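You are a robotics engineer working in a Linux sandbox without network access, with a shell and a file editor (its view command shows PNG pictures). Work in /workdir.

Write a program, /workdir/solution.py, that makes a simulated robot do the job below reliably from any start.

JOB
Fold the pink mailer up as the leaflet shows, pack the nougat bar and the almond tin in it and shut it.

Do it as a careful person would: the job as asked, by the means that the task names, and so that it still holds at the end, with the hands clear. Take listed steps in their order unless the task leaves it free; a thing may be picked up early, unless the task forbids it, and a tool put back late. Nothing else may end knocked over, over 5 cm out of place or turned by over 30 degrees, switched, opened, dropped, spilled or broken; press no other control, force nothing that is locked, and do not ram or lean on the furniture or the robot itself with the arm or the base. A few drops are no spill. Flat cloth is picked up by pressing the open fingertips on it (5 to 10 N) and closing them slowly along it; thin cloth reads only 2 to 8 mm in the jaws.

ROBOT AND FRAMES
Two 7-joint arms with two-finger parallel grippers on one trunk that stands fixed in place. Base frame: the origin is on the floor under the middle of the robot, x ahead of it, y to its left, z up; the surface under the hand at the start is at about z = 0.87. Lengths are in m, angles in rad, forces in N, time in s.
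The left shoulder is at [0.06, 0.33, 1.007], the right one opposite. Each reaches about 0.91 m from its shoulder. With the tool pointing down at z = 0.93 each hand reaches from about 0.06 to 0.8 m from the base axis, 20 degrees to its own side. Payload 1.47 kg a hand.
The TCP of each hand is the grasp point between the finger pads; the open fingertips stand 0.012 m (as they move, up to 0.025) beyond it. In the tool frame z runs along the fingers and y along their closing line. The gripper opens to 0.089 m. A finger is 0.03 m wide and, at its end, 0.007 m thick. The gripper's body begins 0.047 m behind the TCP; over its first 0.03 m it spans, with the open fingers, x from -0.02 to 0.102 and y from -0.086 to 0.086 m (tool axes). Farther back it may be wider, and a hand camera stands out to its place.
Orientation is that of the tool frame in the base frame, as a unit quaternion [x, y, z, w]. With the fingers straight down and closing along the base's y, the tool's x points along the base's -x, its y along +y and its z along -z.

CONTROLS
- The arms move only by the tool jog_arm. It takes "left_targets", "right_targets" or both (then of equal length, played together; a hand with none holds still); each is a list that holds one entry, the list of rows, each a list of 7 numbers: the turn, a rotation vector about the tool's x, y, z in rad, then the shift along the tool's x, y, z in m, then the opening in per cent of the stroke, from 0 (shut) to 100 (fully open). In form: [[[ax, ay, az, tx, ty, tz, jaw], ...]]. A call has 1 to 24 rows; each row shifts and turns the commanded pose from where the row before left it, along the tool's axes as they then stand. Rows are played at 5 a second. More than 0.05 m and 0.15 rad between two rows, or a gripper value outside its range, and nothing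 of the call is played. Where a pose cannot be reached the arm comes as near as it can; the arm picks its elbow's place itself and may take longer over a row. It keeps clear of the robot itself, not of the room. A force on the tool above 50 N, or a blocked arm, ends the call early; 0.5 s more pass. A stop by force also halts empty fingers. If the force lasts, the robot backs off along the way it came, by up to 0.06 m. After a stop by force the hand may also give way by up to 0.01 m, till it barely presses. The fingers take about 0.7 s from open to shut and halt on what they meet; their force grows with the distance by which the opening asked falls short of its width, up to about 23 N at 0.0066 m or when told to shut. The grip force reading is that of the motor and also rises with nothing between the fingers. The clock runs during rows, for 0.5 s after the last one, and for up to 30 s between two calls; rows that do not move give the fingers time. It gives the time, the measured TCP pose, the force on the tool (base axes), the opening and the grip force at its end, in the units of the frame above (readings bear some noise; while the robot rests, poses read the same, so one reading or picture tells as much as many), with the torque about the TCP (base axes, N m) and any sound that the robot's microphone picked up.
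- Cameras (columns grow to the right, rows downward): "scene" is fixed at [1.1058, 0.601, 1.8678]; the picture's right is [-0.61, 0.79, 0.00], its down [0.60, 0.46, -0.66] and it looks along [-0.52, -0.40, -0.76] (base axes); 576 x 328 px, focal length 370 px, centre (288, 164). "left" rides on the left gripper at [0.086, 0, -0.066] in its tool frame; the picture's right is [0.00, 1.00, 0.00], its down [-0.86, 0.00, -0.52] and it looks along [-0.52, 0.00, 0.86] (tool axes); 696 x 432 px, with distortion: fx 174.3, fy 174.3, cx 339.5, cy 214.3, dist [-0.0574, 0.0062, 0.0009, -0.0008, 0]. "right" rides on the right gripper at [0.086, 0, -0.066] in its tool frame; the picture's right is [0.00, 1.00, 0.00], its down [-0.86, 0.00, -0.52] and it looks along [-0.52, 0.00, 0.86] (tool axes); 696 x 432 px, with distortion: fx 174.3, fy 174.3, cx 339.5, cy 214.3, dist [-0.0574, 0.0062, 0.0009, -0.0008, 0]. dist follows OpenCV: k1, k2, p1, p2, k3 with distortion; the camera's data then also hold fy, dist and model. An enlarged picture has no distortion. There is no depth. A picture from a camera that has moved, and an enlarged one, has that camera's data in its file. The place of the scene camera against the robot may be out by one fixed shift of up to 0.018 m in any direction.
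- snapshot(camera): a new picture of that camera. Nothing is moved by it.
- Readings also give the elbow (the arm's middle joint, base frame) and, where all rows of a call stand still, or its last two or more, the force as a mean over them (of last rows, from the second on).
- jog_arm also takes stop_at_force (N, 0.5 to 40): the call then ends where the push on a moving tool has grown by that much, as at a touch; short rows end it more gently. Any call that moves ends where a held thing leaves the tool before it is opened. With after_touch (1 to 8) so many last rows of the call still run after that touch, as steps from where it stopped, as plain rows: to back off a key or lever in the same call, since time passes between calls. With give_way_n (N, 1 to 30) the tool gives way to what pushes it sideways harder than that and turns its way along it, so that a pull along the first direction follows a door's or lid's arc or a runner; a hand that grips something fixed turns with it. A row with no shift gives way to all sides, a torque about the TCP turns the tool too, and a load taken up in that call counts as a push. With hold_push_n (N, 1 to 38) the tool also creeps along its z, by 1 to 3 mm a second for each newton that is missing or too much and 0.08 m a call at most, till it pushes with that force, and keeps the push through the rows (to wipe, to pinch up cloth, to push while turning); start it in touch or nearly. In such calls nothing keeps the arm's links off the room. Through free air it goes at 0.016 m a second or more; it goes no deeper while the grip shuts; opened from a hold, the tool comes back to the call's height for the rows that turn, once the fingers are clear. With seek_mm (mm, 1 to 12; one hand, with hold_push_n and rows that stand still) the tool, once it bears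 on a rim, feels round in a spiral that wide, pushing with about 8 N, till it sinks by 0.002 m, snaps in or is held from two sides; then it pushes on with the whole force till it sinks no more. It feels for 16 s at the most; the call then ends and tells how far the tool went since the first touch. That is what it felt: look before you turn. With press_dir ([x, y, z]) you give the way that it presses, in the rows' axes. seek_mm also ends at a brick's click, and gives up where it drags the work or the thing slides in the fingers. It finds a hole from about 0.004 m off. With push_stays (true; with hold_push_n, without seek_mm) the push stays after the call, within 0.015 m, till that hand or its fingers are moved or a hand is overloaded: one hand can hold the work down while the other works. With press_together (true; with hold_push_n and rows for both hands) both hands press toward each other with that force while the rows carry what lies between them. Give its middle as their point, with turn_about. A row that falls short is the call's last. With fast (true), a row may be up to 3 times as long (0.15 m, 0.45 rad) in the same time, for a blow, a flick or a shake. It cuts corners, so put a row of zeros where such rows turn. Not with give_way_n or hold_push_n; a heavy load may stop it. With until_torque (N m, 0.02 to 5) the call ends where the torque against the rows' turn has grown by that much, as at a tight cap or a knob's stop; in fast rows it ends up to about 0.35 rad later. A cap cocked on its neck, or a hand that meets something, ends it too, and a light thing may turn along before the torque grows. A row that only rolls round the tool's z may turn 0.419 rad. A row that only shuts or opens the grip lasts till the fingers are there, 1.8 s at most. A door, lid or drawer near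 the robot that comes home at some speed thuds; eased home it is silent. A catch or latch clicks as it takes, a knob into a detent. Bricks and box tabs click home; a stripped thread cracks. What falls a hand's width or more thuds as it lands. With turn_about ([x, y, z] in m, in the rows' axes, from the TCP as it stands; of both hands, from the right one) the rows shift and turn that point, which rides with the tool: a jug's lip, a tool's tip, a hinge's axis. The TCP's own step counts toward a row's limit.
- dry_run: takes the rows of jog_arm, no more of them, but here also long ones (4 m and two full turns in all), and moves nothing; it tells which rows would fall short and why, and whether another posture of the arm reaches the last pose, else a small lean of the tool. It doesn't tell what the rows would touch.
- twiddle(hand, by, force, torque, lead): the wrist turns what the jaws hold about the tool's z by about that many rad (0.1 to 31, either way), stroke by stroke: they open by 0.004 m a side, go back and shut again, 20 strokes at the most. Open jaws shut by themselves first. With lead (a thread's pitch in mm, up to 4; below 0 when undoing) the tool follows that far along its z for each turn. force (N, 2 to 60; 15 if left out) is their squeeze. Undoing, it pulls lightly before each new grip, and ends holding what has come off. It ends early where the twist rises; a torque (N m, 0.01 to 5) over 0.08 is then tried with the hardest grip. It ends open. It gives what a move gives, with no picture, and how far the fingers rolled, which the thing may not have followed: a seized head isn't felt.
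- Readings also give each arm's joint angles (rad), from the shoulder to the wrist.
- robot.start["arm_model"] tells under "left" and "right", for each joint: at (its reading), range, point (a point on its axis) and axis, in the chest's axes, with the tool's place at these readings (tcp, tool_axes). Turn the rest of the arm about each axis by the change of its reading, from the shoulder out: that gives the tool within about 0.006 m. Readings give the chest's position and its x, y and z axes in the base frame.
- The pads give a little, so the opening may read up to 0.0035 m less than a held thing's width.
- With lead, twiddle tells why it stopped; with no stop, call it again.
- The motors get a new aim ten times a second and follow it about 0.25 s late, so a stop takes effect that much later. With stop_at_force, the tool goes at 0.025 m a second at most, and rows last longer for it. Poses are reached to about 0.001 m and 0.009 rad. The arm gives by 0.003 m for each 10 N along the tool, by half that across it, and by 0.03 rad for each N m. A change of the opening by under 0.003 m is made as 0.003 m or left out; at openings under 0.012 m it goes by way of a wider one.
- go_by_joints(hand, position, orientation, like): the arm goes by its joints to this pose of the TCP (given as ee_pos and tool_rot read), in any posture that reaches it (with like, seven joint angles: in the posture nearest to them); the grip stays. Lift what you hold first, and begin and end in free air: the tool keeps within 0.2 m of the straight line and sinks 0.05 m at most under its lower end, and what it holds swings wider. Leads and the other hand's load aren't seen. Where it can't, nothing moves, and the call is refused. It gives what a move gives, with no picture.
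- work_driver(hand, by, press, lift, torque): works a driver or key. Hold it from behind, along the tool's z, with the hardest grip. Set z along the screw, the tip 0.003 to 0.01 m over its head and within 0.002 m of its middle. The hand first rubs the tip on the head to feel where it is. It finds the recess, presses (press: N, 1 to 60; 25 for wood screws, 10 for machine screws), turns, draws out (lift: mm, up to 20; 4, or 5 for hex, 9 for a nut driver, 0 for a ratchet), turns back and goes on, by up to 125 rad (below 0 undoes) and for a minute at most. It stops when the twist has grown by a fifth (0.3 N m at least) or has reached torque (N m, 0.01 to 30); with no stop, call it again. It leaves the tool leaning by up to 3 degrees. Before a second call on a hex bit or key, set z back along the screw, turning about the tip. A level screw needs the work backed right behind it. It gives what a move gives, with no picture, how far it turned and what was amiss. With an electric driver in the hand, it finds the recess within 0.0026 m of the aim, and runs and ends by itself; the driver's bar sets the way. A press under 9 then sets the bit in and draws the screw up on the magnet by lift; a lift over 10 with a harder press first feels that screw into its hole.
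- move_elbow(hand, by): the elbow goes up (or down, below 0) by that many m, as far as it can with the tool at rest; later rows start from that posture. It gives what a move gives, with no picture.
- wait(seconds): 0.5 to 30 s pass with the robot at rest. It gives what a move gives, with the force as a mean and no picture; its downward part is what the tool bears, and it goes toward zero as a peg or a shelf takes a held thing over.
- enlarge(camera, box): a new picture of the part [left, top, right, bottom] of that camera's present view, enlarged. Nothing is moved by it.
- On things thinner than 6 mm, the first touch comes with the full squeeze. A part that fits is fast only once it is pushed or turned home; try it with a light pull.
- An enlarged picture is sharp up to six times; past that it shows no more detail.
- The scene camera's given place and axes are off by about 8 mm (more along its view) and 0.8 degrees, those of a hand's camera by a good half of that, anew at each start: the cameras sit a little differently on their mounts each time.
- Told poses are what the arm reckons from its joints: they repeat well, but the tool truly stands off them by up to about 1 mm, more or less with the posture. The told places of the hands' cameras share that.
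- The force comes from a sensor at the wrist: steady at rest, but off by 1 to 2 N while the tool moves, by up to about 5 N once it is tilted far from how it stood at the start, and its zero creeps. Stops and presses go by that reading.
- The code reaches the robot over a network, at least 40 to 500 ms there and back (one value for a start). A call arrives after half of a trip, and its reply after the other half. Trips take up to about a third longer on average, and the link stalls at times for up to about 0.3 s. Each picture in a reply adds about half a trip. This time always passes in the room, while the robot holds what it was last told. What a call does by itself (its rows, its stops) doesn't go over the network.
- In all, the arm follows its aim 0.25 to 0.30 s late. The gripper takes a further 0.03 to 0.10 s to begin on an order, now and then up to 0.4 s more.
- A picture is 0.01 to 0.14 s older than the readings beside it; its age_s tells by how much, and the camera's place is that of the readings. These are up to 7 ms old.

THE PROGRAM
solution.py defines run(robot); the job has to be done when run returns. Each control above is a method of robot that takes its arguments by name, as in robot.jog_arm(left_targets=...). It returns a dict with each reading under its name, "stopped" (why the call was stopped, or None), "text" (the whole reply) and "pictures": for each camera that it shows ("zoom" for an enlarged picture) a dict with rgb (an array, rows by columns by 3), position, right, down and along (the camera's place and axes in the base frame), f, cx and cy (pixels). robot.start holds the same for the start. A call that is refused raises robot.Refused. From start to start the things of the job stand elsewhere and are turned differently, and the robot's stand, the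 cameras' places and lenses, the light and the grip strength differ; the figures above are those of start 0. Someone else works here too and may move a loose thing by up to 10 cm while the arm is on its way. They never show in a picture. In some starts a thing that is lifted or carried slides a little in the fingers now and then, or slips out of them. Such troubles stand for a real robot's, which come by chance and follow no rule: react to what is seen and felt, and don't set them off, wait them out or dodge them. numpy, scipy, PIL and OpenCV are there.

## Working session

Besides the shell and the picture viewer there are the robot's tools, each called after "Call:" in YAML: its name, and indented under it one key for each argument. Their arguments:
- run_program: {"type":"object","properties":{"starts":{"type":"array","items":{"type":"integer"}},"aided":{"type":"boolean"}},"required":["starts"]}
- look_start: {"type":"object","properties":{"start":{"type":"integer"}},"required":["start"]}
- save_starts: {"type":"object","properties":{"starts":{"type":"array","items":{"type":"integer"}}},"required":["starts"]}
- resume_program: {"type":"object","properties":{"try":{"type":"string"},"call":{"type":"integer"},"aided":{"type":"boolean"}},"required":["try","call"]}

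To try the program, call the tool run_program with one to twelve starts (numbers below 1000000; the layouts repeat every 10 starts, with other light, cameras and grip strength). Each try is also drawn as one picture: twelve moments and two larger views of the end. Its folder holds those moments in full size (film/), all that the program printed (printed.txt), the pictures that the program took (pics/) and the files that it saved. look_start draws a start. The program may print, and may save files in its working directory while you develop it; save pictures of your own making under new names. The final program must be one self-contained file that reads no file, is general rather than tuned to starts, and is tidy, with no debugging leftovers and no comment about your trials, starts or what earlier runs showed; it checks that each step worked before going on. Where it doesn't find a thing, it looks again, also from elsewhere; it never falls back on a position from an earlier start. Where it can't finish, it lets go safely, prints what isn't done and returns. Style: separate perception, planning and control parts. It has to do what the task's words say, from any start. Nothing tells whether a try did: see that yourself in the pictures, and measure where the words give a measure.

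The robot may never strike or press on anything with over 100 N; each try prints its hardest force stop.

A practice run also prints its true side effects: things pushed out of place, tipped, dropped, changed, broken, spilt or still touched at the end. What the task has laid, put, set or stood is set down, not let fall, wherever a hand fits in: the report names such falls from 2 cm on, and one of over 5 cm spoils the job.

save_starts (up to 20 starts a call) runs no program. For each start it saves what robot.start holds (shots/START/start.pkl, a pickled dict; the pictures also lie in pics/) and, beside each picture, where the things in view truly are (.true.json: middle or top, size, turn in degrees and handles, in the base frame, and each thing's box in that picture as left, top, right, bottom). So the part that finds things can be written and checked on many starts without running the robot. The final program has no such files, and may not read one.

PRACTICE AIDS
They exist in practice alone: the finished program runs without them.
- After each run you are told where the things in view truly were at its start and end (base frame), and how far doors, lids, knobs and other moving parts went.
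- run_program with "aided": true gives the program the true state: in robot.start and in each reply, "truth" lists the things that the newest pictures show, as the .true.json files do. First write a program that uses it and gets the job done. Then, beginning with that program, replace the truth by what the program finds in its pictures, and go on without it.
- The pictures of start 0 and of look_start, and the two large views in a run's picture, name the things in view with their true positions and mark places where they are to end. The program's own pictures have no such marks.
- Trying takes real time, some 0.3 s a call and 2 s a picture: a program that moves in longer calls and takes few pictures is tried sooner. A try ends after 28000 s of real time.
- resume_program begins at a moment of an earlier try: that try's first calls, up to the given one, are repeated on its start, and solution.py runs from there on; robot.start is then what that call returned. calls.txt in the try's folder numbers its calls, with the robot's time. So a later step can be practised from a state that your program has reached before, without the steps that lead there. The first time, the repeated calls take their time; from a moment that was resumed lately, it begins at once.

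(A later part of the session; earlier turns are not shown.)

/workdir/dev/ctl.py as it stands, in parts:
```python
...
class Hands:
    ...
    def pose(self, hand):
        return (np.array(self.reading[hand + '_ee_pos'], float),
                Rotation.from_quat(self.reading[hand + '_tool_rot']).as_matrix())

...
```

```bash
cd /workdir/dev; sed -n 450,480p job.py; cat dbg.py; cat sm.sh fl.sh; ./sm.sh 057 | cut -c1-260
```

```text
    def fold_wing(self, side):
        self.lean_lid_back()
        self.present(side)
        lid = self.lid()
        start = wing_stance(side, lid, 0.0, 24.0, 15.0)
        outside = moved(start, 50.0 * SIDES[side] * ALONG)
        self.hover('right', [moved(outside, 40.0 * SIDES[side] * ALONG - 50.0 * LIDWARD + 50.0 * UP), outside])
        self.move('right', [start], speed=0.1)
        self.move('right', wing_path(side, lid, self.angle(side + ' wing')), speed=0.05, dwell=1)
        self.hands.rest(CREASE_S)
        self.hands.back_out('right', 80.0)
        self.step_away('right', 60.0 * SIDES[side] * ALONG - 20.0 * LIDWARD)
        self.glance()

    def set_box_down(self):
        """Leaves the box free at the place where it is packed and shut; only roughly there if the lid hangs over the handle."""
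        if not self.box.is_near(SIDE_STATION['left'], *((20.0, 8.0) if self.lid_is_back() else (90.0, 45.0))):
            self.present('left')
        if self.handle:
            self.drop_handle()
            self.look()

    # --- the bar and the tin

    def look_closely(self, item, spot):
        """The frame in which to take an item, as its hand sees it from just above."""
        hand = item.hand
        for offset in PEEKS:
            expected = grip_frame(item, spot)
            self.hands.move(hand, self.placed([moved(grip_stance(item.width + 26.0, 100.0), offset)], expected), dwell=2, roughly=True)


import pickle, os, sys
np.set_printoptions(precision=1, suppress=True, linewidth=200)
NAMED = {'front wall': 'front', 'back wall': 'back', 'lid': 'lid', 'tuck flap': 'tuck'}
for _s in SIDES:
    NAMED.update({f'{_s} front ear': f'{_s} front ear', f'{_s} back ear': f'{_s} back ear', f'{_s} outer wall': f'{_s} outer', f'{_s} wall top': f'{_s} top', f'{_s} inner wall': f'{_s} inner', f'{_s} lid wing': f'{_s} wing'})
def abbr(n): return n if ' ' not in n else ''.join(w[0] for w in n.split()).upper()
def true_angles(r):
    return {NAMED[t['name'][12:]]: t['now'] for t in r.get('truth', []) if t['name'][12:] in NAMED}
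def true_thing(r, name):
    return next((t for t in r.get('truth', []) if t['name'] == name), None)
def true_box(r):
    m = true_thing(r, 'pink mailer')
    if m is None: return None
    a = np.radians(m['yaw']); c = np.array(m['centre'][:2]); A = [np.zeros(2)]; B = [c]
    for t in r['truth']:
        n = NAMED.get(t['name'][12:])
        if n and PANELS[n].parent == 'floor':
            A.append(PANELS[n].pivot[:2] * MM); B.append(np.array(t['pivot'][:2]))
    A = np.array(A); B = np.array(B); ac = A - A.mean(0); bc = B - B.mean(0)
    w = 0.003
    a = np.arctan2((ac[:, 0] * bc[:, 1] - ac[:, 1] * bc[:, 0]).sum() + w * np.sin(a), (ac * bc).sum() + w * np.cos(a))
    o = B.mean(0) - turn(UP, a)[:2, :2] @ A.mean(0)
    return Pose(o[0], o[1], 0.87, a)
class Spy:
    """wraps the robot: logs every call"""
    def __init__(s, robot, first):
        s._r = robot; s.start = dict(robot.start); s.n = first; s.last = robot.start; s.known = {}; s.seen = {}; s.Refused = robot.Refused; s.job = None; s.t = 0.0; s.trace = [(first, 'start', h, robot.start[h + '_joint angles']) for h in HANDS]
        s.log = open('log.txt', 'w'); s.full = open('full.txt', 'w')
        if first:
            s.start['arm_model'] = pickle.load(open(f'/workdir/runs/{RESUME}/states.pkl', 'rb'))['arm_model']
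            s.start['pictures'] = {k: s.snapshot(camera=k)['pictures'][k] for k in HANDS}
    def __getattr__(s, name):
        def call(**kw):
            f = sys._getframe(1); chain = []
            while f:
                if type(f.f_locals.get('self')).__name__ == 'Dev' and f.f_code.co_name not in ('move', 'achieve', 'work', '<lambda>', '<genexpr>'): chain.append(f'{f.f_code.co_name}:{f.f_lineno - f.f_code.co_firstlineno}')
                f = f.f_back
            where = '<'.join(chain[:2])
            try: r = s.last = getattr(s._r, name)(**kw)
            except s.Refused as e: s.n += 1; s.say(f'  !! #{s.n} {where} {name} REFUSED', str(e)[:250]); raise
            s.n += 1; s.t = r.get('time_s', s.t)
            for t in r.get('truth', []): s.known[t['name']] = t
            known = ('time_s', 'left_', 'right_', 'chest', 'right joints', 'left joints')
            odd = [l for l in r['text'].split('\n') if not l.startswith(known) and 'changed by as much' not in l and 'times; it' not in l and l != 'taken' and not l.startswith(('stops so far', 'hardest press'))]
            loud = [l for l in odd if 'left the tool' not in l]
            if loud: s.say(f'  !! #{s.n} {where}', ' | '.join(loud)[:230])
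            box = s.job and s.job.box or Pose(0, 0, TABLE_Z, 0); out = ''
            for h in HANDS:
                if h + '_targets' in kw or kw.get('hand') == h:
                    R = Rotation.from_quat(r[h + '_tool_rot']).as_matrix(); o = r[h + '_opening'] / MM
                    out += f" {h[0]} tip={box.local(np.array(r[h + '_ee_pos']) + R[:, 2] * tip_length(o) * MM)} F={np.round(np.array(r[h + '_ft_force']) @ box.axes).astype(int)} op={o:.1f} el={r[h + '_elbow'][2] * 100:.0f} q={','.join(f'{np.degrees(q):.0f}' for q in r[h + '_joint angles'])}"
                    s.trace.append((s.n, where, h, r[h + '_joint angles'])); pickle.dump(s.trace, open('trace.pkl', 'wb'))
            now = {abbr(k): round(v) for k, v in true_angles(r).items()}; ch = {k: v for k, v in now.items() if abs(s.seen.get(k, 0) - v) > 1}; s.seen.update(ch)
            t = true_box(r)
            if t is not None and not t.is_near(box, 3.0, 1.5): out += f' off={box.local(t.origin)[:2]},{np.degrees(wrap(t.yaw - box.yaw)):.0f}'
            print(f'#{s.n} {s.t:.0f}s {where} {name if name != "jog_arm" else ""}{out}', ' '.join(f'{k}={v}' for k, v in ch.items()), 'STOP ' + r['stopped'][:40] if r.get('stopped') else '', file=s.full, flush=True)
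            return r
        return call
    def say(s, *a):
        print(*a, file=s.log, flush=True); print(*a, file=s.full, flush=True)
#!/bin/bash
# brief digest of run folders
for d in /workdir/runs/$1_start*; do echo "--- $(basename $d) $(tail -1 $d/log.txt)"; grep -E "TROUBLE|NOT DONE|!!|CRASH|Error" $d/log.txt | grep -vE "hardest press of base, trunk or arm so far: [0-9]* N$|heard: click, click$" | cut -c1-${2:-190}; done
#!/bin/bash
# fl.sh RUN FROM TO : calls of full.txt without joints
awk -v a=$2 -v b=$3 '/^#[0-9]+ /{n=substr($1,2)+0; if(n>=a&&n<=b)print}' /workdir/runs/$1/full.txt | grep -vE "enlarge|snapshot| wait *$" | sed -E 's/ el=[0-9]+ q=[-0-9,]+//g; s/ +/ /g' | cut -c1-${4:-165}
--- 057_start40 END #364 875s
  NOT DONE #235 back=88 front=89 LBE=88 LFE=93 LI=90 LO=90 LT=90 lid=-37 RBE=97 RFE=95 tuck=21
  NOT DONE #240 back=87 front=89 LBE=88 LFE=96 LI=90 LO=90 LT=92 lid=-35 RBE=96 RFE=96 tuck=21
  NOT DONE #266 back=90 front=90 LBE=88 LFE=96 LI=90 LO=89 LT=91 lid=-36 RBE=96 RFE=96 tuck=21
  NOT DONE #271 back=89 front=90 LBE=88 LFE=96 LI=92 LO=90 LT=95 lid=-36 RBE=97 RFE=96 tuck=21
  NOT DONE #297 back=90 front=90 LBE=88 LFE=96 LI=92 LO=89 LT=94 lid=-36 RBE=96 RFE=95 tuck=21
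  NOT DONE #302 back=90 front=90 LBE=88 LFE=96 LI=92 LO=90 LT=95 lid=-36 RBE=97 RFE=96 tuck=21
  NOT DONE #328 back=90 front=90 LBE=88 LFE=96 LI=93 LO=89 LT=93 lid=-36 RBE=96 RFE=95 tuck=21
  NOT DONE #333 back=90 front=90 LBE=89 LFE=97 LI=92 LO=90 LT=94 lid=-36 RBE=96 RFE=96 tuck=21
  NOT DONE #359 back=90 front=90 LBE=89 LFE=97 LI=93 LO=89 LT=94 lid=-36 RBE=96 RFE=96 tuck=20
  NOT DONE #364 back=90 front=90 LBE=89 LFE=96 LI=92 LO=89 LT=94 lid=-36 RBE=96 RFE=95 tuck=20
--- 057_start41 END #473 1033s
  NOT DONE #310 back=89 front=90 LBE=90 LFE=90 LI=90 LO=90 LT=90 lid=-34 RBE=91 RFE=91 RI=90 RO=90 RT=88 tuck=20
  NOT DONE #315 back=89 front=90 LBE=90 LFE=90 LI=90 LO=90 LT=90 lid=-34 RBE=91 RFE=91 RI=90 RO=92 RT=91 tuck=20
--- 057_start42 END #477 1230s
  !! #106 step_away:1<raise_front_wall:10 stopped in row 3 (right hand): the force on the tool passed its limit at 50 N (the readings are from after the stop); the commanded pose is now the 
  TROUBLE #106 stopped in row 3 (right hand): the force on the tool passed its limit at 50 N (the readings are from after the stop); the commanded pose is now the measured one
  NOT DONE #114 front=35
  NOT DONE #319 back=89 front=90 LBE=90 LFE=90 LI=90 LO=90 LT=90 lid=-26 RBE=90 RFE=90 RI=90 RO=90 RT=90 RW=59 tuck=19
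  NOT DONE #324 back=89 front=90 LBE=90 LFE=90 LI=90 LO=90 LT=90 lid=-25 RBE=90 RFE=90 RI=90 RO=90 RT=90 RW=58 tuck=18
  NOT DONE #365 back=89 front=90 LBE=90 LFE=90 LI=90 LO=90 LT=90 LW=73 lid=-24 RBE=90 RFE=90 RI=90 RO=90 RT=90 RW=94 tuck=19
  NOT DONE #370 back=89 front=90 LBE=90 LFE=90 LI=90 LO=90 LT=90 LW=73 lid=-24 RBE=90 RFE=90 RI=90 RO=90 RT=90 RW=95 tuck=19
--- 057_start43 END #523 1254s
  NOT DONE #437 back=89 front=90 LBE=90 LFE=90 LI=90 LO=90 LT=90 LW=88 lid=52 RBE=90 RFE=90 RI=90 RO=90 RT=90 RW=90 tuck=54
  NOT DONE #439 back=89 front=90 LBE=90 LFE=90 LI=90 LO=90 LT=90 LW=89 lid=52 RBE=90 RFE=90 RI=90 RO=90 RT=90 RW=91 tuck=55
  TROUBLE #447 stopped in row 7 (left hand): the held thing left the tool; the commanded pose is now the measured one
  NOT DONE #457 back=89 front=90 LBE=90 LFE=90 LI=90 LO=90 LT=90 LW=87 lid=44 RBE=90 RFE=90 RI=90 RO=90 RT=90 RW=93 tuck=65
  TROUBLE #465 stopped in row 3 (left hand): the held thing left the tool; the commanded pose is now the measured one
  NOT DONE #475 back=89 front=90 LBE=90 LFE=90 LI=90 LO=90 LT=90 LW=91 lid=47 RBE=90 RFE=90 RI=90 RO=90 RT=90 RW=95 tuck=57
  !! #482 lean_lid_back:8<swing_lid:2 stopped in row 9 (left hand): the force on the tool passed its limit at 50 N (the readings are from after the stop); the commanded pose is now the measu
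  TROUBLE #482 stopped in row 9 (left hand): the force on the tool passed its limit at 50 N (the readings are from after the stop); the commanded pose is now the measured one
  NOT DONE #490 back=89 front=90 LBE=90 LFE=90 LI=90 LO=90 LT=90 LW=91 lid=47 RBE=90 RFE=90 RI=90 RO=90 RT=90 RW=95 tuck=56
  !! #497 lean_lid_back:8<swing_lid:2 stopped in row 9 (left hand): the force on the tool passed its limit at 50 N (the readings are from after the stop); the commanded pose is now the measu
  TROUBLE #497 stopped in row 9 (left hand): the force on the tool passed its limit at 50 N (the readings are from after the stop); the commanded pose is now the measured one
  NOT DONE #505 back=89 front=90 LBE=90 LFE=90 LI=90 LO=90 LT=90 LW=92 lid=47 RBE=90 RFE=90 RI=90 RO=90 RT=90 RW=95 tuck=57
  TROUBLE #513 stopped in row 6 (left hand): the held thing left the tool; the commanded pose is now the measured one
  NOT DONE #523 back=89 front=90 LBE=90 LFE=90 LI=90 LO=90 LT=90 LW=91 lid=45 RBE=90 RFE=90 RI=90 RO=90 RT=90 RW=95 tuck=57
--- 057_start44 END #406 961s
  !! #397  stopped in row 14 (right hand): the force on the tool passed its limit at 50 N (the readings are from after the stop); the commanded pose is now the measured one
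  TROUBLE #397 stopped in row 14 (right hand): the force on the tool passed its limit at 50 N (the readings are from after the stop); the commanded pose is now the measured one
--- 057_start45 END #465 994s
  TROUBLE #388 stopped in row 14 (left hand): the held thing left the tool; the commanded pose is now the measured one
  NOT DONE #411 back=89 front=90 LBE=90 LFE=90 LI=90 LO=90 LT=90 LW=92 lid=7 RBE=90 RFE=90 RI=90 RO=90 RT=90 RW=74 tuck=66
  !! #417 hover:2<lean_lid_back:7 right hand out of reach, approached as far as the arm can: row 13 (row 13: the arm is stretched; short by 0.007 m and 0.035 rad)
  TROUBLE #417 right hand out of reach, approached as far as the arm can: row 13 (row 13: the arm is stretched; short by 0.007 m and 0.035 rad)
  !! #419 let_go:12 right hand out of reach, approached as far as the arm can: row 1 (row 1: the arm is stretched; short by 0.012 m and 0.0 rad)
  !! #420 let_go:12 right hand out of reach, approached as far as the arm can: row 1 (row 1: the arm is stretched; short by 0.012 m and 0.0 rad)
  !! #421 let_go:12 right hand out of reach, approached as far as the arm can: row 1 (row 1: the arm is stretched; short by 0.012 m and 0.0 rad)
  !! #422 let_go:12 right hand out of reach, approached as far as the arm can: row 1 (row 1: the arm is stretched; short by 0.012 m and 0.0 rad)
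  !! #423 let_go:12 right hand out of reach, approached as far as the arm can: row 1 (row 1: the arm is stretched; short by 0.012 m and 0.0 rad)
  !! #424 let_go:12 right hand out of reach, approached as far as the arm can: row 1 (row 1: the arm is stretched; short by 0.012 m and 0.0 rad)
  !! #425 let_go:12 right hand out of reach, approached as far as the arm can: row 1 (row 1: the arm is stretched; short by 0.012 m and 0.0 rad)
  !! #427 let_go:12<let_go:17 right hand out of reach, approached as far as the arm can: row 1 (row 1: the arm is stretched; short by 0.012 m and 0.0 rad)
  !! #428 let_go:12<let_go:17 right hand out of reach, approached as far as the arm can: row 1 (row 1: the arm is stretched; short by 0.012 m and 0.0 rad)
  !! #429 let_go:12<let_go:17 right hand out of reach, approached as far as the arm can: row 1 (row 1: the arm is stretched; short by 0.012 m and 0.0 rad)
  !! #430 let_go:12<let_go:17 right hand out of reach, approached as far as the arm can: row 1 (row 1: the arm is stretched; short by 0.012 m and 0.0 rad)
  !! #431 let_go:12<let_go:17 right hand out of reach, approached as far as the arm can: row 1 (row 1: the arm is stretched; short by 0.012 m and 0.0 rad)
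  !! #432 let_go:12<let_go:17 right hand out of reach, approached as far as the arm can: row 1 (row 1: the arm is stretched; short by 0.012 m and 0.0 rad)
  !! #433 let_go:12<let_go:17 right hand out of reach, approached as far as the arm can: row 1 (row 1: the arm is stretched; short by 0.012 m and 0.0 rad)
  !! #435 let_go:12<let_go:17 right hand out of reach, approached as far as the arm can: row 1 (row 1: the arm is stretched; short by 0.012 m and 0.0 rad)
  !! #436 let_go:12<let_go:17 right hand out of reach, approached as far as the arm can: row 1 (row 1: the arm is stretched; short by 0.012 m and 0.0 rad)
  !! #437 let_go:12<let_go:17 right hand out of reach, approached as far as the arm can: row 1 (row 1: the arm is stretched; short by 0.012 m and 0.0 rad)
  !! #438 let_go:12<let_go:17 right hand out of reach, approached as far as the arm can: row 1 (row 1: the arm is stretched; short by 0.012 m and 0.0 rad)
  !! #439 let_go:12<let_go:17 right hand out of reach, approached as far as the arm can: row 1 (row 1: the arm is stretched; short by 0.012 m and 0.0 rad)
  !! #440 let_go:12<let_go:17 right hand out of reach, approached as far as the arm can: row 1 (row 1: the arm is stretched; short by 0.012 m and 0.0 rad)
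  !! #441 let_go:12<let_go:17 right hand out of reach, approached as far as the arm can: row 1 (row 1: the arm is stretched; short by 0.012 m and 0.0 rad)
  !! #443 let_go:12 right hand out of reach, approached as far as the arm can: row 1 (row 1: the arm is stretched; short by 0.012 m and 0.0 rad)
  !! #444 let_go:12 right hand out of reach, approached as far as the arm can: row 1 (row 1: the arm is stretched; short by 0.012 m and 0.0 rad)
  !! #445 let_go:12 right hand out of reach, approached as far as the arm can: row 1 (row 1: the arm is stretched; short by 0.012 m and 0.0 rad)
  !! #446 let_go:12 right hand out of reach, approached as far as the arm can: row 1 (row 1: the arm is stretched; short by 0.012 m and 0.0 rad)
  !! #447 let_go:12 right hand out of reach, approached as far as the arm can: row 1 (row 1: the arm is stretched; short by 0.012 m and 0.0 rad)
  !! #448 let_go:12 right hand out of reach, approached as far as the arm can: row 1 (row 1: the arm is stretched; short by 0.012 m and 0.0 rad)
  !! #449 let_go:12 right hand out of reach, approached as far as the arm can: row 1 (row 1: the arm is stretched; short by 0.012 m and 0.0 rad)
  !! #451 let_go:12<let_go:17 right hand out of reach, approached as far as the arm can: row 1 (row 1: the arm is stretched; short by 0.012 m and 0.0 rad)
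  !! #452 let_go:12<let_go:17 right hand out of reach, approached as far as the arm can: row 1 (row 1: the arm is stretched; short by 0.012 m and 0.0 rad)
  !! #453 let_go:12<let_go:17 right hand out of reach, approached as far as the arm can: row 1 (row 1: the arm is stretched; short by 0.012 m and 0.0 rad)
  !! #454 let_go:12<let_go:17 right hand out of reach, approached as far as the arm can: row 1 (row 1: the arm is stretched; short by 0.012 m and 0.0 rad)
  !! #455 let_go:12<let_go:17 right hand out of reach, approached as far as the arm can: row 1 (row 1: the arm is stretched; short by 0.012 m and 0.0 rad)
  !! #456 let_go:12<let_go:17 right hand out of reach, approached as far as the arm can: row 1 (row 1: the arm is stretched; short by 0.012 m and 0.0 rad)
  !! #457 let_go:12<let_go:17 right hand out of reach, approached as far as the arm can: row 1 (row 1: the arm is stretched; short by 0.012 m and 0.0 rad)
  !! #459 let_go:12<let_go:17 right hand out of reach, approached as far as the arm can: row 1 (row 1: the arm is stretched; short by 0.012 m and 0.0 rad)
  !! #460 let_go:12<let_go:17 right hand out of reach, approached as far as the arm can: row 1 (row 1: the arm is stretched; short by 0.012 m and 0.0 rad)
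  !! #461 let_go:12<let_go:17 right hand out of reach, approached as far as the arm can: row 1 (row 1: the arm is stretched; short by 0.012 m and 0.0 rad)
  !! #462 let_go:12<let_go:17 right hand out of reach, approached as far as the arm can: row 1 (row 1: the arm is stretched; short by 0.012 m and 0.0 rad)
  !! #463 let_go:12<let_go:17 right hand out of reach, approached as far as the arm can: row 1 (row 1: the arm is stretched; short by 0.012 m and 0.0 rad)
  !! #464 let_go:12<let_go:17 right hand out of reach, approached as far as the arm can: row 1 (row 1: the arm is stretched; short by 0.012 m and 0.0 rad)
  !! #465 let_go:12<let_go:17 right hand out of reach, approached as far as the arm can: row 1 (row 1: the arm is stretched; short by 0.012 m and 0.0 rad)
--- 057_start46 END #472 1072s
  TROUBLE #383 slipped
  TROUBLE #408 slipped
  NOT DONE #413 back=89 front=90 LBE=90 LFE=90 LI=90 LO=90 LT=90 LW=96 lid=-17 RBE=90 RFE=90 RI=90 RO=90 RT=90 RW=96 tuck=18
--- 057_start47 END #373 906s
  TROUBLE #140 injected
  TROUBLE #181 injected
  NOT DONE #189 back=0 front=68 LFE=5 RFE=-2 tuck=17
  TROUBLE #222 injected
  NOT DONE #232 back=80 front=80 LBE=-32 LFE=0 lid=-34 RBE=90 RFE=-2 tuck=19
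  TROUBLE #287 injected
  NOT DONE #296 back=85 front=82 LBE=85 LFE=95 LI=90 LO=91 LT=91 lid=-33 RBE=92 RFE=95 tuck=19
  TROUBLE #306 the left side wall is not between the fingers
  NOT DONE #315 back=84 front=82 LBE=85 LFE=91 LI=93 LO=89 LT=86 lid=-33 RBE=91 RFE=96 tuck=18
  TROUBLE #326 the left side wall is not between the fingers
  NOT DONE #335 back=83 front=82 LBE=85 LFE=91 LI=99 LO=89 LT=86 lid=-34 RBE=92 RFE=96 tuck=19
  TROUBLE #345 the left side wall is not between the fingers
  NOT DONE #354 back=82 front=82 LBE=84 LFE=91 LI=101 LO=89 LT=83 lid=-34 RBE=92 RFE=96 tuck=18
  TROUBLE #364 the left side wall is not between the fingers
  NOT DONE #373 back=82 front=82 LBE=85 LFE=91 LI=104 LO=90 LT=80 lid=-34 RBE=91 RFE=96 tuck=18
--- 057_start48 END #75 93s
  TROUBLE #16 something is in the way of the right hand
  NOT DONE #22 
  !! #24 look_closely:5<pick:5 right hand out of reach, approached as far as the arm can: row 13 (row 13: the arm is stretched; short by 0.023 m and 0.087 rad)
  !! #25 look_closely:5<pick:5 right hand out of reach, approached as far as the arm can: row 1 (row 1: the arm is stretched; short by 0.022 m and 0.07 rad)
  !! #27 pick:6<park_bar:2 right hand out of reach, approached as far as the arm can: row 3 (row 3: the arm is stretched; short by 0.01 m and 0.017 rad)
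  TROUBLE #27 right hand out of reach, approached as far as the arm can: row 3 (row 3: the arm is stretched; short by 0.01 m and 0.017 rad)
  !! #29 let_go:12 right hand out of reach, approached as far as the arm can: row 1 (row 1: the arm is stretched; short by 0.009 m and 0.0 rad)
  !! #30 let_go:12 right hand out of reach, approached as far as the arm can: row 1 (row 1: the arm is stretched; short by 0.007 m and 0.0 rad)
  !! #31 let_go:12 right hand out of reach, approached as far as the arm can: row 1 (row 1: the arm is stretched; short by 0.006 m and 0.0 rad)
  !! #32 let_go:12 right hand out of reach, approached as far as the arm can: row 1 (row 1: the arm is stretched; short by 0.006 m and 0.0 rad)
  !! #33 let_go:12 right hand out of reach, approached as far as the arm can: row 1 (row 1: the arm is stretched; short by 0.009 m and 0.0 rad)
  !! #34 let_go:12 right hand out of reach, approached as far as the arm can: row 1 (row 1: the arm is stretched; short by 0.009 m and 0.0 rad)
  !! #35 let_go:12 right hand out of reach, approached as far as the arm can: row 1 (row 1: the arm is stretched; short by 0.008 m and 0.0 rad)
  !! #37 let_go:12<let_go:17 right hand out of reach, approached as far as the arm can: row 1 (row 1: the arm is stretched; short by 0.008 m and 0.0 rad)
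  !! #38 let_go:12<let_go:17 right hand out of reach, approached as far as the arm can: row 1 (row 1: the arm is stretched; short by 0.007 m and 0.0 rad)
  !! #39 let_go:12<let_go:17 right hand out of reach, approached as far as the arm can: row 1 (row 1: the arm is stretched; short by 0.008 m and 0.0 rad)
  !! #40 let_go:12<let_go:17 right hand out of reach, approached as far as the arm can: row 1 (row 1: the arm is stretched; short by 0.006 m and 0.0 rad)
  !! #41 let_go:12<let_go:17 right hand out of reach, approached as far as the arm can: row 1 (row 1: the arm is stretched; short by 0.007 m and 0.0 rad)
  !! #42 let_go:12<let_go:17 right hand out of reach, approached as far as the arm can: row 1 (row 1: the arm is stretched; short by 0.009 m and 0.0 rad)
  !! #43 let_go:12<let_go:17 right hand out of reach, approached as far as the arm can: row 1 (row 1: the arm is stretched; short by 0.009 m and 0.0 rad)
  !! #45 let_go:12<let_go:17 right hand out of reach, approached as far as the arm can: row 1 (row 1: the arm is stretched; short by 0.006 m and 0.0 rad)
  !! #46 let_go:12<let_go:17 right hand out of reach, approached as far as the arm can: row 1 (row 1: the arm is stretched; short by 0.005 m and 0.0 rad)
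  !! #47 let_go:12<let_go:17 right hand out of reach, approached as far as the arm can: row 1 (row 1: the arm is stretched; short by 0.005 m and 0.0 rad)
  !! #48 let_go:12<let_go:17 right hand out of reach, approached as far as the arm can: row 1 (row 1: the arm is stretched; short by 0.009 m and 0.0 rad)
  !! #49 let_go:12<let_go:17 right hand out of reach, approached as far as the arm can: row 1 (row 1: the arm is stretched; short by 0.009 m and 0.0 rad)
  !! #50 let_go:12<let_go:17 right hand out of reach, approached as far as the arm can: row 1 (row 1: the arm is stretched; short by 0.007 m and 0.0 rad)
  !! #51 let_go:12<let_go:17 right hand out of reach, approached as far as the arm can: row 1 (row 1: the arm is stretched; short by 0.007 m and 0.0 rad)
  !! #53 let_go:12 right hand out of reach, approached as far as the arm can: row 1 (row 1: the arm is stretched; short by 0.009 m and 0.0 rad)
  !! #54 let_go:12 right hand out of reach, approached as far as the arm can: row 1 (row 1: the arm is stretched; short by 0.007 m and 0.0 rad)
  !! #55 let_go:12 right hand out of reach, approached as far as the arm can: row 1 (row 1: the arm is stretched; short by 0.007 m and 0.0 rad)
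  !! #56 let_go:12 right hand out of reach, approached as far as the arm can: row 1 (row 1: the arm is stretched; short by 0.007 m and 0.0 rad)
  !! #57 let_go:12 right hand out of reach, approached as far as the arm can: row 1 (row 1: the arm is stretched; short by 0.008 m and 0.0 rad)
  !! #58 let_go:12 right hand out of reach, approached as far as the arm can: row 1 (row 1: the arm is stretched; short by 0.009 m and 0.0 rad)
  !! #59 let_go:12 right hand out of reach, approached as far as the arm can: row 1 (row 1: the arm is stretched; short by 0.008 m and 0.0 rad)
  !! #61 let_go:12<let_go:17 right hand out of reach, approached as far as the arm can: row 1 (row 1: the arm is stretched; short by 0.008 m and 0.0 rad)
  !! #62 let_go:12<let_go:17 right hand out of reach, approached as far as the arm can: row 1 (row 1: the arm is stretched; short by 0.007 m and 0.0 rad)
  !! #63 let_go:12<let_go:17 right hand out of reach, approached as far as the arm can: row 1 (row 1: the arm is stretched; short by 0.007 m and 0.0 rad)
  !! #64 let_go:12<let_go:17 right hand out of reach, approached as far as the arm can: row 1 (row 1: the arm is stretched; short by 0.007 m and 0.0 rad)
  !! #65 let_go:12<let_go:17 right hand out of reach, approached as far as the arm can: row 1 (row 1: the arm is stretched; short by 0.011 m and 0.0 rad)
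  !! #66 let_go:12<let_go:17 right hand out of reach, approached as far as the arm can: row 1 (row 1: the arm is stretched; short by 0.01 m and 0.0 rad)
  !! #67 let_go:12<let_go:17 right hand out of reach, approached as far as the arm can: row 1 (row 1: the arm is stretched; short by 0.01 m and 0.0 rad)
  !! #69 let_go:12<let_go:17 right hand out of reach, approached as far as the arm can: row 1 (row 1: the arm is stretched; short by 0.009 m and 0.0 rad)
  !! #70 let_go:12<let_go:17 right hand out of reach, approached as far as the arm can: row 1 (row 1: the arm is stretched; short by 0.009 m and 0.0 rad)
  !! #71 let_go:12<let_go:17 right hand out of reach, approached as far as the arm can: row 1 (row 1: the arm is stretched; short by 0.008 m and 0.0 rad)
  !! #72 let_go:12<let_go:17 right hand out of reach, approached as far as the arm can: row 1 (row 1: the arm is stretched; short by 0.007 m and 0.0 rad)
  !! #73 let_go:12<let_go:17 right hand out of reach, approached as far as the arm can: row 1 (row 1: the arm is stretched; short by 0.006 m and 0.0 rad)
  !! #74 let_go:12<let_go:17 right hand out of reach, approached as far as the arm can: row 1 (row 1: the arm is stretched; short by 0.011 m and 0.0 rad)
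  !! #75 let_go:12<let_go:17 right hand out of reach, approached as far as the arm can: row 1 (row 1: the arm is stretched; short by 0.009 m and 0.0 rad)
```

```bash
cd /workdir/dev; cat > sm.sh <<'E'
#!/bin/bash
# brief digest of run folders
for d in /workdir/runs/$1_start*; do echo "--- $(basename $d) $(tail -1 $d/log.txt)"; grep -E "TROUBLE|NOT DONE|!!|CRASH|Error|INJECT" $d/log.txt | grep -vE "hardest press of base, trunk or arm so far: [0-9]* N$|heard: click, click$" | sed -E 's/ (back|front|[LR][BF]E|[LR][IOT])=(89|90)//g; s/; the commanded pose.*//; s/ \(the readings are.*//; s/, approached as far as the arm can//' | awk '{k=$3 $4 $5; if(k!=p||$1!="!!")print; p=k}' | head -${3:-14} | cut -c1-${2:-170}; done
E
./fl.sh 057_start48 1 28 200; grep -n "" /workdir/runs/057_start48/printed.txt | head -5 | cut -c1-300
```

```text
#1 1s get_ready:6 r tip=[ 338. -618.5 264.6] F=[0 0 0] op=0.0 off=[636.7 -24.1],55 
#2 5s get_ready:7 go_by_joints r tip=[ 442.1 -379.8 269. ] F=[0 0 0] op=0.0 off=[636.9 -23.8],55 
#3 6s get_ready:8 r tip=[ 442.2 -380. 269. ] F=[0 0 0] op=0.0 off=[636.9 -23.8],55 
#4 7s get_ready:6 l tip=[376.9 105.6 345.8] F=[0 0 1] op=0.0 off=[636.9 -23.8],55 
#5 11s get_ready:7 go_by_joints l tip=[392. 139.9 348.4] F=[0 0 0] op=0.0 off=[636.9 -23.8],55 
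#6 12s get_ready:8 l tip=[392.6 140.5 349.3] F=[0 0 0] op=0.0 off=[636.9 -23.8],55 
#7 14s withdraw:1<get_ready:9 l tip=[392.8 140.1 299.1] F=[0 0 0] op=0.0 r tip=[ 442.3 -380.1 268.9] F=[0 0 0] op=0.0 off=[636.9 -23.8],55 
#9 survey [640. -20.] 56
#11 L1 lr moved=[-7.9 1.3],-1 err=[-3. 0.8],-0.0 cov=0.95 
#13 22s look_closely:5<pick:5 r tip=[-244.1 -253.2 104.6] F=[0 0 0] op=61.6 off=[ 2.9 -0.8],-0 
#15 24s pick:6<park_bar:2 r tip=[-242.3 -254.7 38.7] F=[0 0 0] op=61.6 off=[ 2.9 -0.8],-0 
#16 26s pick:7<park_bar:2 r tip=[-241. -255.6 16.5] F=[-1 0 3] op=62.0 off=[ 2.9 -0.8],-0 STOP stopped in row 1 (right hand): the force
#17 28s let_go:11 r tip=[-242. -254.5 20.4] F=[0 0 0] op=79.9 off=[ 2.9 -0.8],-0 
#18 30s let_go:12 r tip=[-242.1 -254.3 90.3] F=[0 0 0] op=79.9 off=[ 2.9 -0.8],-0 
#19 34s withdraw:1<let_go:13 r tip=[-404.1 -40.9 277.2] F=[0 0 0] op=79.9 off=[ 3. -0.8],0 
#21 L2 lr moved=[0. 0.1],0 err=[-3. 0.9],-0.0 cov=0.95 
#24 40s look_closely:5<pick:5 r tip=[-267.6 -311.5 113.9] F=[0 0 0] op=61.6 off=[ 2.9 -0.9],-0 
#25 41s look_closely:5<pick:5 r tip=[-267.5 -311.2 113.1] F=[0 0 0] op=61.6 off=[ 2.9 -0.9],-0 
#27 43s pick:6<park_bar:2 r tip=[-261.3 -322.6 66.7] F=[0 0 0] op=61.6 off=[ 2.9 -0.9],-0 
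#28 45s let_go:11 r tip=[-261.3 -322.6 72. ] F=[0 0 0] op=79.7 off=[ 2.9 -0.9],-0 
1:move the bar aside: something is in the way of the right hand
2:move the bar aside: right hand out of reach, approached as far as the arm can: row 3 (row 3: the arm is stretched; short by 0.01 m and 0.017 rad)
3:Stopped: right hand out of reach, approached as far as the arm can: row 1 (row 1: the arm is stretched; short by 0.007 m and 0.0 rad). Not done: move the bar aside; slide the blank within reach; measure the blank; raise the front wall; raise the back wall; fold in the right ears; fold in the left 
```

```bash
cd /workdir/dev; cat geom.py | sed -n 1,230p
```

```text
import re
from collections import namedtuple
from contextlib import suppress

import cv2
import numpy as np
from scipy.spatial.transform import Rotation

MM = 0.001
UP = np.array([0.0, 0.0, 1.0])
TABLE_Z = 0.87


def unit(v):
    v = np.asarray(v, float)
    return v / np.linalg.norm(v)


def turn(axis, angle):
    """Rotation matrix for `angle` rad about the unit vector `axis`."""
    x, y, z = axis
    k = np.array([[0.0, -z, y], [z, 0.0, -x], [-y, x, 0.0]])
    return np.eye(3) + np.sin(angle) * k + (1.0 - np.cos(angle)) * k @ k


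def rotvec(matrix):
    return Rotation.from_matrix(matrix).as_rotvec()


def from_rotvec(w):
    angle = np.linalg.norm(w)
    return np.eye(3) if angle < 1e-12 else turn(np.asarray(w) / angle, angle)


def wrap(angle):
    return (angle + np.pi) % (2.0 * np.pi) - np.pi


def heading(degrees):
    a = np.radians(degrees)
    return np.array([np.cos(a), np.sin(a), 0.0])


def tool_attitude(camera, lean=0.0, toward=0.0):
    """A tool that points down with its camera at heading `camera`, its top then leant
    by `lean` toward the heading `toward` (all in degrees)."""
    x = heading(camera)
    upright = np.column_stack([x, np.cross(-UP, x), -UP])
    return turn(heading(toward + 90.0), np.radians(lean)) @ upright


class Pose:
    """A frame lying on the table: origin and yaw."""

    def __init__(self, x, y, z, yaw):
        self.origin = np.array([x, y, z], float)
        self.yaw = float(wrap(yaw))
        self.axes = turn(UP, self.yaw)

    def point(self, millimetres):
        return self.origin + np.asarray(millimetres, float) @ self.axes.T * MM

    def local(self, point):
        return (np.asarray(point) - self.origin) @ self.axes / MM

    def is_near(self, other, millimetres, degrees):
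        return np.linalg.norm(self.local(other.origin)) < millimetres and abs(wrap(other.yaw - self.yaw)) < np.radians(degrees)


# ----------------------------------------------------------------------------------------
# The mailer. Millimetres in the blank's own frame: the origin is under the middle of the
# floor panel, y points toward the lid and x along the long walls.
# ----------------------------------------------------------------------------------------

CARD = 2.7
HALF_X, HALF_Y, WALL = 88.4, 56.5, 62.7
EAR_X, EAR_TIP = 85.0, 137.5
TOP_X, INNER_X, SIDE_TIP = 151.2, 158.3, 219.0
LID_Y, TUCK_Y, TUCK_TIP = 119.2, 228.9, 287.0
WING_X, WING_TIP = 77.2, 131.0
SIDES = {'right': 1, 'left': -1}


class Panel:
    """A flat piece that hangs on `parent` by a crease through `pivot`; `out` points from
    the crease into the piece while the blank is flat."""

    def __init__(self, parent, pivot, out, outline):
        self.parent = parent
        self.pivot = np.array([*pivot, CARD / 2.0])
        self.out = np.array([*out, 0.0])
        self.axis = np.cross(self.out, UP)
        self.outline = np.array(outline, float)


def cut_blank():
    def both(half):
        return half + [(-x, y) for x, y in reversed(half)]

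    notch = [(11.0 * np.cos(a), -LID_Y + 11.0 * np.sin(a)) for a in np.linspace(0, np.pi / 2, 4)[:3]]
    corner = [(52.5 + 20.0 * np.cos(a), 267.0 + 20.0 * np.sin(a)) for a in np.linspace(0, np.pi / 2, 5)]
    panels = {
        'floor': Panel(None, (0, 0), (0, 1), both([(HALF_X, -HALF_Y), (HALF_X, HALF_Y)])),
        'front': Panel('floor', (0, -HALF_Y), (0, -1), both([(EAR_X, -HALF_Y), (EAR_X, -LID_Y)] + notch)),
        'back': Panel('floor', (0, HALF_Y), (0, 1), both([(EAR_X, HALF_Y), (EAR_X, LID_Y)])),
        'lid': Panel('back', (0, LID_Y), (0, 1), both([(WING_X, LID_Y), (WING_X, TUCK_Y)])),
        'tuck': Panel('lid', (0, TUCK_Y), (0, 1), both([(72.5, TUCK_Y)] + corner)),
    }
    ear = [(EAR_X, 59.5), (134.0, 59.5), (EAR_TIP, 63.0), (EAR_TIP, 101.0), (112.0, 116.0), (EAR_X, 117.5)]
    wing = [(WING_X, 121.5), (90.0, 124.5), (105.0, 133.0), (119.0, 149.0), (WING_TIP, 168.0),
            (WING_TIP, 203.0), (WING_X, 222.0)]
    inner = [(INNER_X, 54.5), (SIDE_TIP, 51.7), (SIDE_TIP, 41.0), (222.0, 40.0), (222.0, 20.0), (SIDE_TIP, 19.0)]
    inner += [(x, -y) for x, y in reversed(inner)]
    for side, s in SIDES.items():
        def strip(x0, y0, x1, y1):
            return [(s * x0, -y0), (s * x1, -y1), (s * x1, y1), (s * x0, y0)]

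        panels[side + ' outer'] = Panel('floor', (s * HALF_X, 0), (s, 0), strip(HALF_X, 58.3, TOP_X, 58.3))
        panels[side + ' top'] = Panel(side + ' outer', (s * TOP_X, 0), (s, 0), strip(TOP_X, 54.5, INNER_X, 54.5))
        panels[side + ' inner'] = Panel(side + ' top', (s * INNER_X, 0), (s, 0), [(s * x, y) for x, y in inner])
        panels[side + ' wing'] = Panel('lid', (s * WING_X, 0), (s, 0), [(s * x, y) for x, y in wing])
        for wall, e in (('front', -1), ('back', 1)):
            panels[f'{side} {wall} ear'] = Panel(wall, (s * EAR_X, 0), (s, 0), [(s * x, e * y) for x, y in ear])
    return panels


PANELS = cut_blank()


def fold(angles):
    """For each panel the (rotation, shift) that takes it from the flat blank to its place
    at these crease angles (degrees; creases not named are flat)."""
    placed = {'floor': (np.eye(3), np.zeros(3))}
    for name, panel in PANELS.items():
        if panel.parent:
            rot, shift = placed[panel.parent]
            own = turn(panel.axis, np.radians(angles.get(name, 0.0)))
            placed[name] = (rot @ own, rot @ (panel.pivot - own @ panel.pivot) + shift)
    return placed


Item = namedtuple('Item', 'name length width height hand')
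BAR = Item('nougat bar', 115.0, 36.0, 19.0, 'right')
TIN = Item('almond tin', 55.0, 55.0, 20.0, 'left')


# ----------------------------------------------------------------------------------------
# The robot's shape
# ----------------------------------------------------------------------------------------

HANDS = ('left', 'right')
STROKE = 88.9
ELBOW_IN = {'left': 0.3, 'right': 0.0}
SHOULDER = {'left': np.array([0.06, 0.33, 1.007]), 'right': np.array([0.06, -0.33, 1.007])}


def bearing_of(hand, point):
    """The heading (rad) from a hand's shoulder to a point."""
    x, y, _ = point - SHOULDER[hand]
    return np.arctan2(y, x)


def tip_length(opening):
    """How far the fingertips stand beyond the TCP at this opening (both in mm)."""
    return np.sqrt(55.0 ** 2 - (opening / 2.0 - 9.0) ** 2) - 29.8


class ArmModel:
    """Kinematics of one arm, from the robot's own description of its joints."""

    def __init__(self, start, hand):
        model = start['arm_model'][hand]
        chest, axes = np.array(start['chest position']), np.array(start['chest axes']).T
        self.elbow_in = ELBOW_IN[hand]
        self.zero = np.array(model['at'])
        self.limits = np.array(model['range'])
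        self.points = np.array(model['point']) @ axes.T + chest
        self.axes = np.array([unit(a) for a in np.array(model['axis']) @ axes.T])
        self.tcp = axes @ np.array(model['tcp']) + chest
        self.attitude = Rotation.from_matrix(axes @ np.array(model['tool_axes']).T).as_matrix()

    def forward(self, joints):
        """TCP, tool attitude, and a point and the direction of each joint's axis."""
        rot, shift, points, axes = np.eye(3), np.zeros(3), [], []
        for point, axis, angle in zip(self.points, self.axes, joints - self.zero):
            points.append(rot @ point + shift)
            axes.append(rot @ axis)
            own = turn(axis, angle)
            rot, shift = rot @ own, rot @ (point - own @ point) + shift
        return rot @ self.tcp + shift, rot @ self.attitude, np.array(points), np.array(axes)

    def inverse(self, position, attitude, joints, easy=None):
        """Joints near `joints` for this pose, drawn toward `easy`; None if out of reach."""
        joints = np.array(joints, float)
        for step in range(60):
            tcp, rot, points, axes = self.forward(joints)
            error = np.r_[position - tcp, 0.3 * rotvec(attitude @ rot.T)]
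            settling = easy is None or step >= 20
            if settling and np.linalg.norm(error) < 3e-4:
                return joints
            jacobian = np.vstack([np.cross(axes, tcp - points).T, 0.3 * axes.T])
            solver = jacobian.T @ np.linalg.inv(jacobian @ jacobian.T + 1e-4 * np.eye(6))
            change = solver @ error
            if not settling:
                change += (np.eye(7) - solver @ jacobian) @ (0.3 * (easy - joints))
            change *= min(1.0, 0.4 / max(np.abs(change).max(), 1e-9))
            joints = np.clip(joints + change, self.limits[:, 0] + 0.05, self.limits[:, 1] - 0.05)
        return None

    def posture(self, position, attitude):
        """The plain posture for a pose, or None: the elbow up and, on the leaflet's side, a little inward."""
        offset = position - self.points[0]
        bearing = np.arctan2(offset[1], offset[0])
        sense = np.sign(self.axes[0][2])
        roll = sense * wrap(bearing - twist_of(attitude))
        easy = np.array([sense * bearing + self.elbow_in, 0.2, -self.elbow_in, 1.5, 0.0, 1.4, np.clip(roll, -2.8, 2.8)])
        return self.inverse(position, attitude, easy, easy)


def swing_of(attitude):
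    """The rotation vector that leans a tool pointing down into this attitude."""
    axis = np.cross(-UP, attitude[:, 2])
    size = np.linalg.norm(axis)
    return axis if size < 1e-9 else axis / size * np.arctan2(size, -attitude[2, 2])


def twist_of(attitude):
    """The heading (rad) of the tool's camera once the lean is taken out."""
    x = from_rotvec(swing_of(attitude)).T @ attitude[:, 0]
    return np.arctan2(x[1], x[0])
```

```bash
cd /workdir/dev; ./fl.sh 057_start42 88 112 200; echo; grep -n "passed its limit" -B0 /workdir/runs/04[0-9]_start*/log.txt /workdir/runs/05[0-6]_start*/log.txt | grep '!!' | cut -c15-150
```

```text
#89 L9 lr moved=[-9.4 5.9],-0 err=[-0.9 1.5],-0.2 cov=0.97 
#90 176s hover:2<hold_down:1 r tip=[-30.8 15.3 77.6] F=[0 0 0] op=0.0 
#91 180s hold_down:2<raise_front_wall:2 r tip=[-32.1 15.8 7.8] F=[0 0 0] op=0.0 STOP stopped in row 2 (right hand): the force
#92 182s hold_down:5<raise_front_wall:2 r tip=[-34.4 16.3 7.1] F=[11 -3 32] op=0.0 
#93 L10 l moved=[-2.5 0.3],-0 err=[-0.9 1.2],-0.1 cov=0.94 
#94 187s hover:2<pry:4 l tip=[ -32.3 -101.4 32.8] F=[0 0 0] op=49.6 
#95 188s pry:5<raise_front_wall:4 l tip=[ -32. -102.7 9.9] F=[0 0 0] op=49.6 
#96 190s pry:6<raise_front_wall:4 l tip=[ -32. -102.9 3.7] F=[0 0 0] op=49.6 STOP stopped in row 1 (left hand): the force 
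#97 193s pry:7<raise_front_wall:4 l tip=[-33.4 -89.8 3.2] F=[ 0 -14 4] op=52.4 
#98 198s pry:10<raise_front_wall:4 l tip=[-34. -72.6 44.3] F=[ 0 -12 5] op=52.1 off=[-1.6 4.5],0 front=40 
#99 200s pry:11<raise_front_wall:4 l tip=[-32.2 -93.1 41.4] F=[ 0 0 -1] op=49.6 off=[-1.6 4.5],0 front=16 
#100 203s withdraw:1<pry:12 l tip=[ -70.6 -332.8 300.1] F=[ 0 0 -1] op=49.6 off=[-1.7 4.3],0 
#101 L11 l moved=[-2.4 5.8],0 err=[-0.6 1.5],-0.2 cov=0.93 front=15/16
#102 208s hover:2<scoop:2 l tip=[ -31.7 -114. 49.8] F=[ 0 0 -1] op=43.5 
#103 209s scoop:3<raise_front_wall:9 l tip=[ -32.1 -113.5 19.8] F=[ 0 0 -1] op=43.5 
#104 212s scoop:4<raise_front_wall:9 l tip=[-33. -56.2 52.9] F=[-1 -4 -4] op=44.5 front=67 
#105 216s scoop:4<raise_front_wall:9 l tip=[-33. -56. 53.] F=[-2 -3 -4] op=44.5 
#106 217s step_away:1<raise_front_wall:10 l tip=[-32.3 -69.1 68.1] F=[ 0 -1 1] op=43.5 front=36 STOP stopped in row 3 (right hand): the force
#107 219s let_go:11 r tip=[-33.3 14.7 7.7] F=[ 1 -1 3] op=0.0 
#108 221s let_go:12 r tip=[-31.5 37.6 73.6] F=[0 0 0] op=0.0 
#109 226s withdraw:1<let_go:13 r tip=[120.9 148.6 267.8] F=[0 0 0] op=0.0 
#110 228s let_go:11 l tip=[-32.2 -71.9 67.9] F=[0 0 0] op=61.6 
#111 230s let_go:12 l tip=[ -32.5 -115.5 122.6] F=[ 0 -1 0] op=61.6 
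#112 234s withdraw:1<let_go:13 l tip=[ -67.1 -338.5 302.8] F=[ 0 -1 0] op=61.6 

040_start1/log.txt:18:  !! #39 jog_arm stopped in row 8 (right hand): the force on the tool passed its limit at 50 N (the readings are f
047_start22/log.txt:29:  !! #147 step_away:1<raise_front_wall:10 stopped in row 3 (right hand): the force on the tool passed its limit a
```

```bash
cd /workdir/dev; ./fl.sh 057_start43 424 457 170; echo ...; ./fl.sh 057_start43 476 483 170
```

```text
#424 1004s r tip=[-28.5 -32.7 131.5] F=[-1 1 1] op=86.6 lid=42 
#425 1008s r tip=[-28.5 -17.4 105.5] F=[ 0 -3 3] op=41.0 tuck=113 lid=51 
#426 1013s r tip=[-28.3 -57.3 66.7] F=[-1 5 13] op=88.9 tuck=49 lid=86 
#427 1015s r tip=[-28.6 -57.9 120.3] F=[0 0 1] op=86.2 tuck=55 lid=52 
#428 1016s unpin:1 l tip=[99.9 2.3 82.8] F=[ 1 -1 0] op=60.1 STOP stopped in row 4 (left hand): the held t
#429 1018s unpin:1 l tip=[ 99.7 -0.1 121.6] F=[ 1 -1 0] op=60.1 
#430 1024s withdraw:1<unpin:2 l tip=[226.9 56. 301.1] F=[ 0 -1 0] op=60.1 r tip=[-294.9 91.6 278.7] F=[-1 0 0] op=86.2 lid=49 
#431 1025s withdraw:4<unpin:2 go_by_joints r tip=[-295.1 92.1 278. ] F=[-1 0 1] op=86.2 
#433 1032s look_from:2<glance:3 r tip=[ -19.4 -105.3 162.1] F=[-1 0 0] op=86.2 
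#435 1036s withdraw:1<look_from:4 r tip=[-295.2 90.9 278.5] F=[-1 0 0] op=86.2 
#437 L49 rlr moved=[-0. -0.3],-0 err=[ 0.1 -2.9],0.1 cov=0.92 lid=52/49 tuck=54/55
#439 L50 lr moved=[ 0.1 -0.4],0 err=[ 0.2 -3.3],0.3 cov=0.91 lid=52/49 tuck=55/55
#440 1051s hover:2<pin:6 l tip=[107.4 0. 86.9] F=[ 1 -1 0] op=60.1 off=[-0.3 3. ],-0 
#441 L51 r moved=[-1. 0.1],0 err=[-0.7 -2.9],0.1 cov=0.81 
#442 1054s pin:10<lean_lid_back:4 l tip=[101.4 0.2 65.9] F=[ 0 -1 0] op=60.1 
#443 1057s pin:11<lean_lid_back:4 l tip=[97.9 -1.8 61.9] F=[ 8 3 20] op=62.8 
#444 L52 r moved=[-2.1 -0.8],-0 err=[-1.4 -3. ],0.2 cov=0.79 
#445 1062s hover:2<lean_lid_back:7 r tip=[-115.1 -66.2 51.1] F=[-1 0 1] op=0.0 off=[0.7 3.1],-1 
#446 1066s lean_lid_back:8<swing_lid:2 r tip=[-55.6 -17.6 163.5] F=[ 0 -1 -4] op=0.0 off=[-3.3 2.7],-1 RW=94 tuck=53 lid=25 
#447 1068s lean_lid_back:8<swing_lid:2 r tip=[-55.2 37. 187.8] F=[-1 0 1] op=0.0 off=[-13. 22.2],-14 LW=85 tuck=64 lid=32 back=85 STOP stopped in row 7 (left hand): the h
#448 1070s let_go:11 r tip=[-55.2 36.6 187.5] F=[0 0 1] op=0.0 off=[-13.5 20.5],-14 LW=88 lid=43 back=89 
#449 1072s let_go:12 r tip=[-114.8 37.7 224.5] F=[0 0 1] op=0.0 off=[-14. 20.6],-13 
#450 1076s withdraw:1<let_go:13 r tip=[-292.6 87.9 268.6] F=[0 0 0] op=0.0 off=[-14.5 20.6],-13 
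#451 1078s let_go:11 l tip=[98.4 1.2 37.2] F=[ 1 -1 0] op=78.4 off=[-14.4 21.1],-13 
#452 1080s let_go:12 l tip=[115.5 1. 104.9] F=[ 1 -1 0] op=78.4 off=[-14.4 21.1],-13 
#453 1085s withdraw:1<let_go:13 l tip=[229.7 58.6 305.7] F=[ 0 -1 0] op=78.4 off=[-14.6 21. ],-13 
#457 L53 lr moved=[-14.1 19.4],-13 err=[ 0.9 -1.5],-0.2 cov=0.91 lid=44/43
...
#476 1149s hover:2<pin:6 l tip=[104.7 0.7 87.5] F=[ 1 -1 0] op=61.6 
#477 L57 r moved=[-0.4 -0. ],-0 err=[ 1. -1.3],-0.3 cov=0.82 
#478 1152s pin:10<lean_lid_back:4 l tip=[102. -0.2 65.4] F=[ 1 -1 0] op=61.6 
#479 1155s pin:11<lean_lid_back:4 l tip=[99.6 -2.5 61.5] F=[ 6 5 22] op=62.0 
#480 L58 r moved=[-0.9 -1.2],-0 err=[ 0.6 -1.2],-0.5 cov=0.76 
#481 1159s hover:2<lean_lid_back:7 r tip=[-115.4 -68.4 61.8] F=[-1 0 1] op=0.0 
#482 1162s lean_lid_back:8<swing_lid:2 r tip=[-55.5 -66.7 89.3] F=[ 0 -1 1] op=0.0 off=[ 4.1 -2.5],4 STOP stopped in row 9 (left hand): the force 
#483 1163s let_go:11 r tip=[-55.8 -66.7 88.8] F=[0 0 1] op=0.0 off=[ 4.1 -2.5],4 
```

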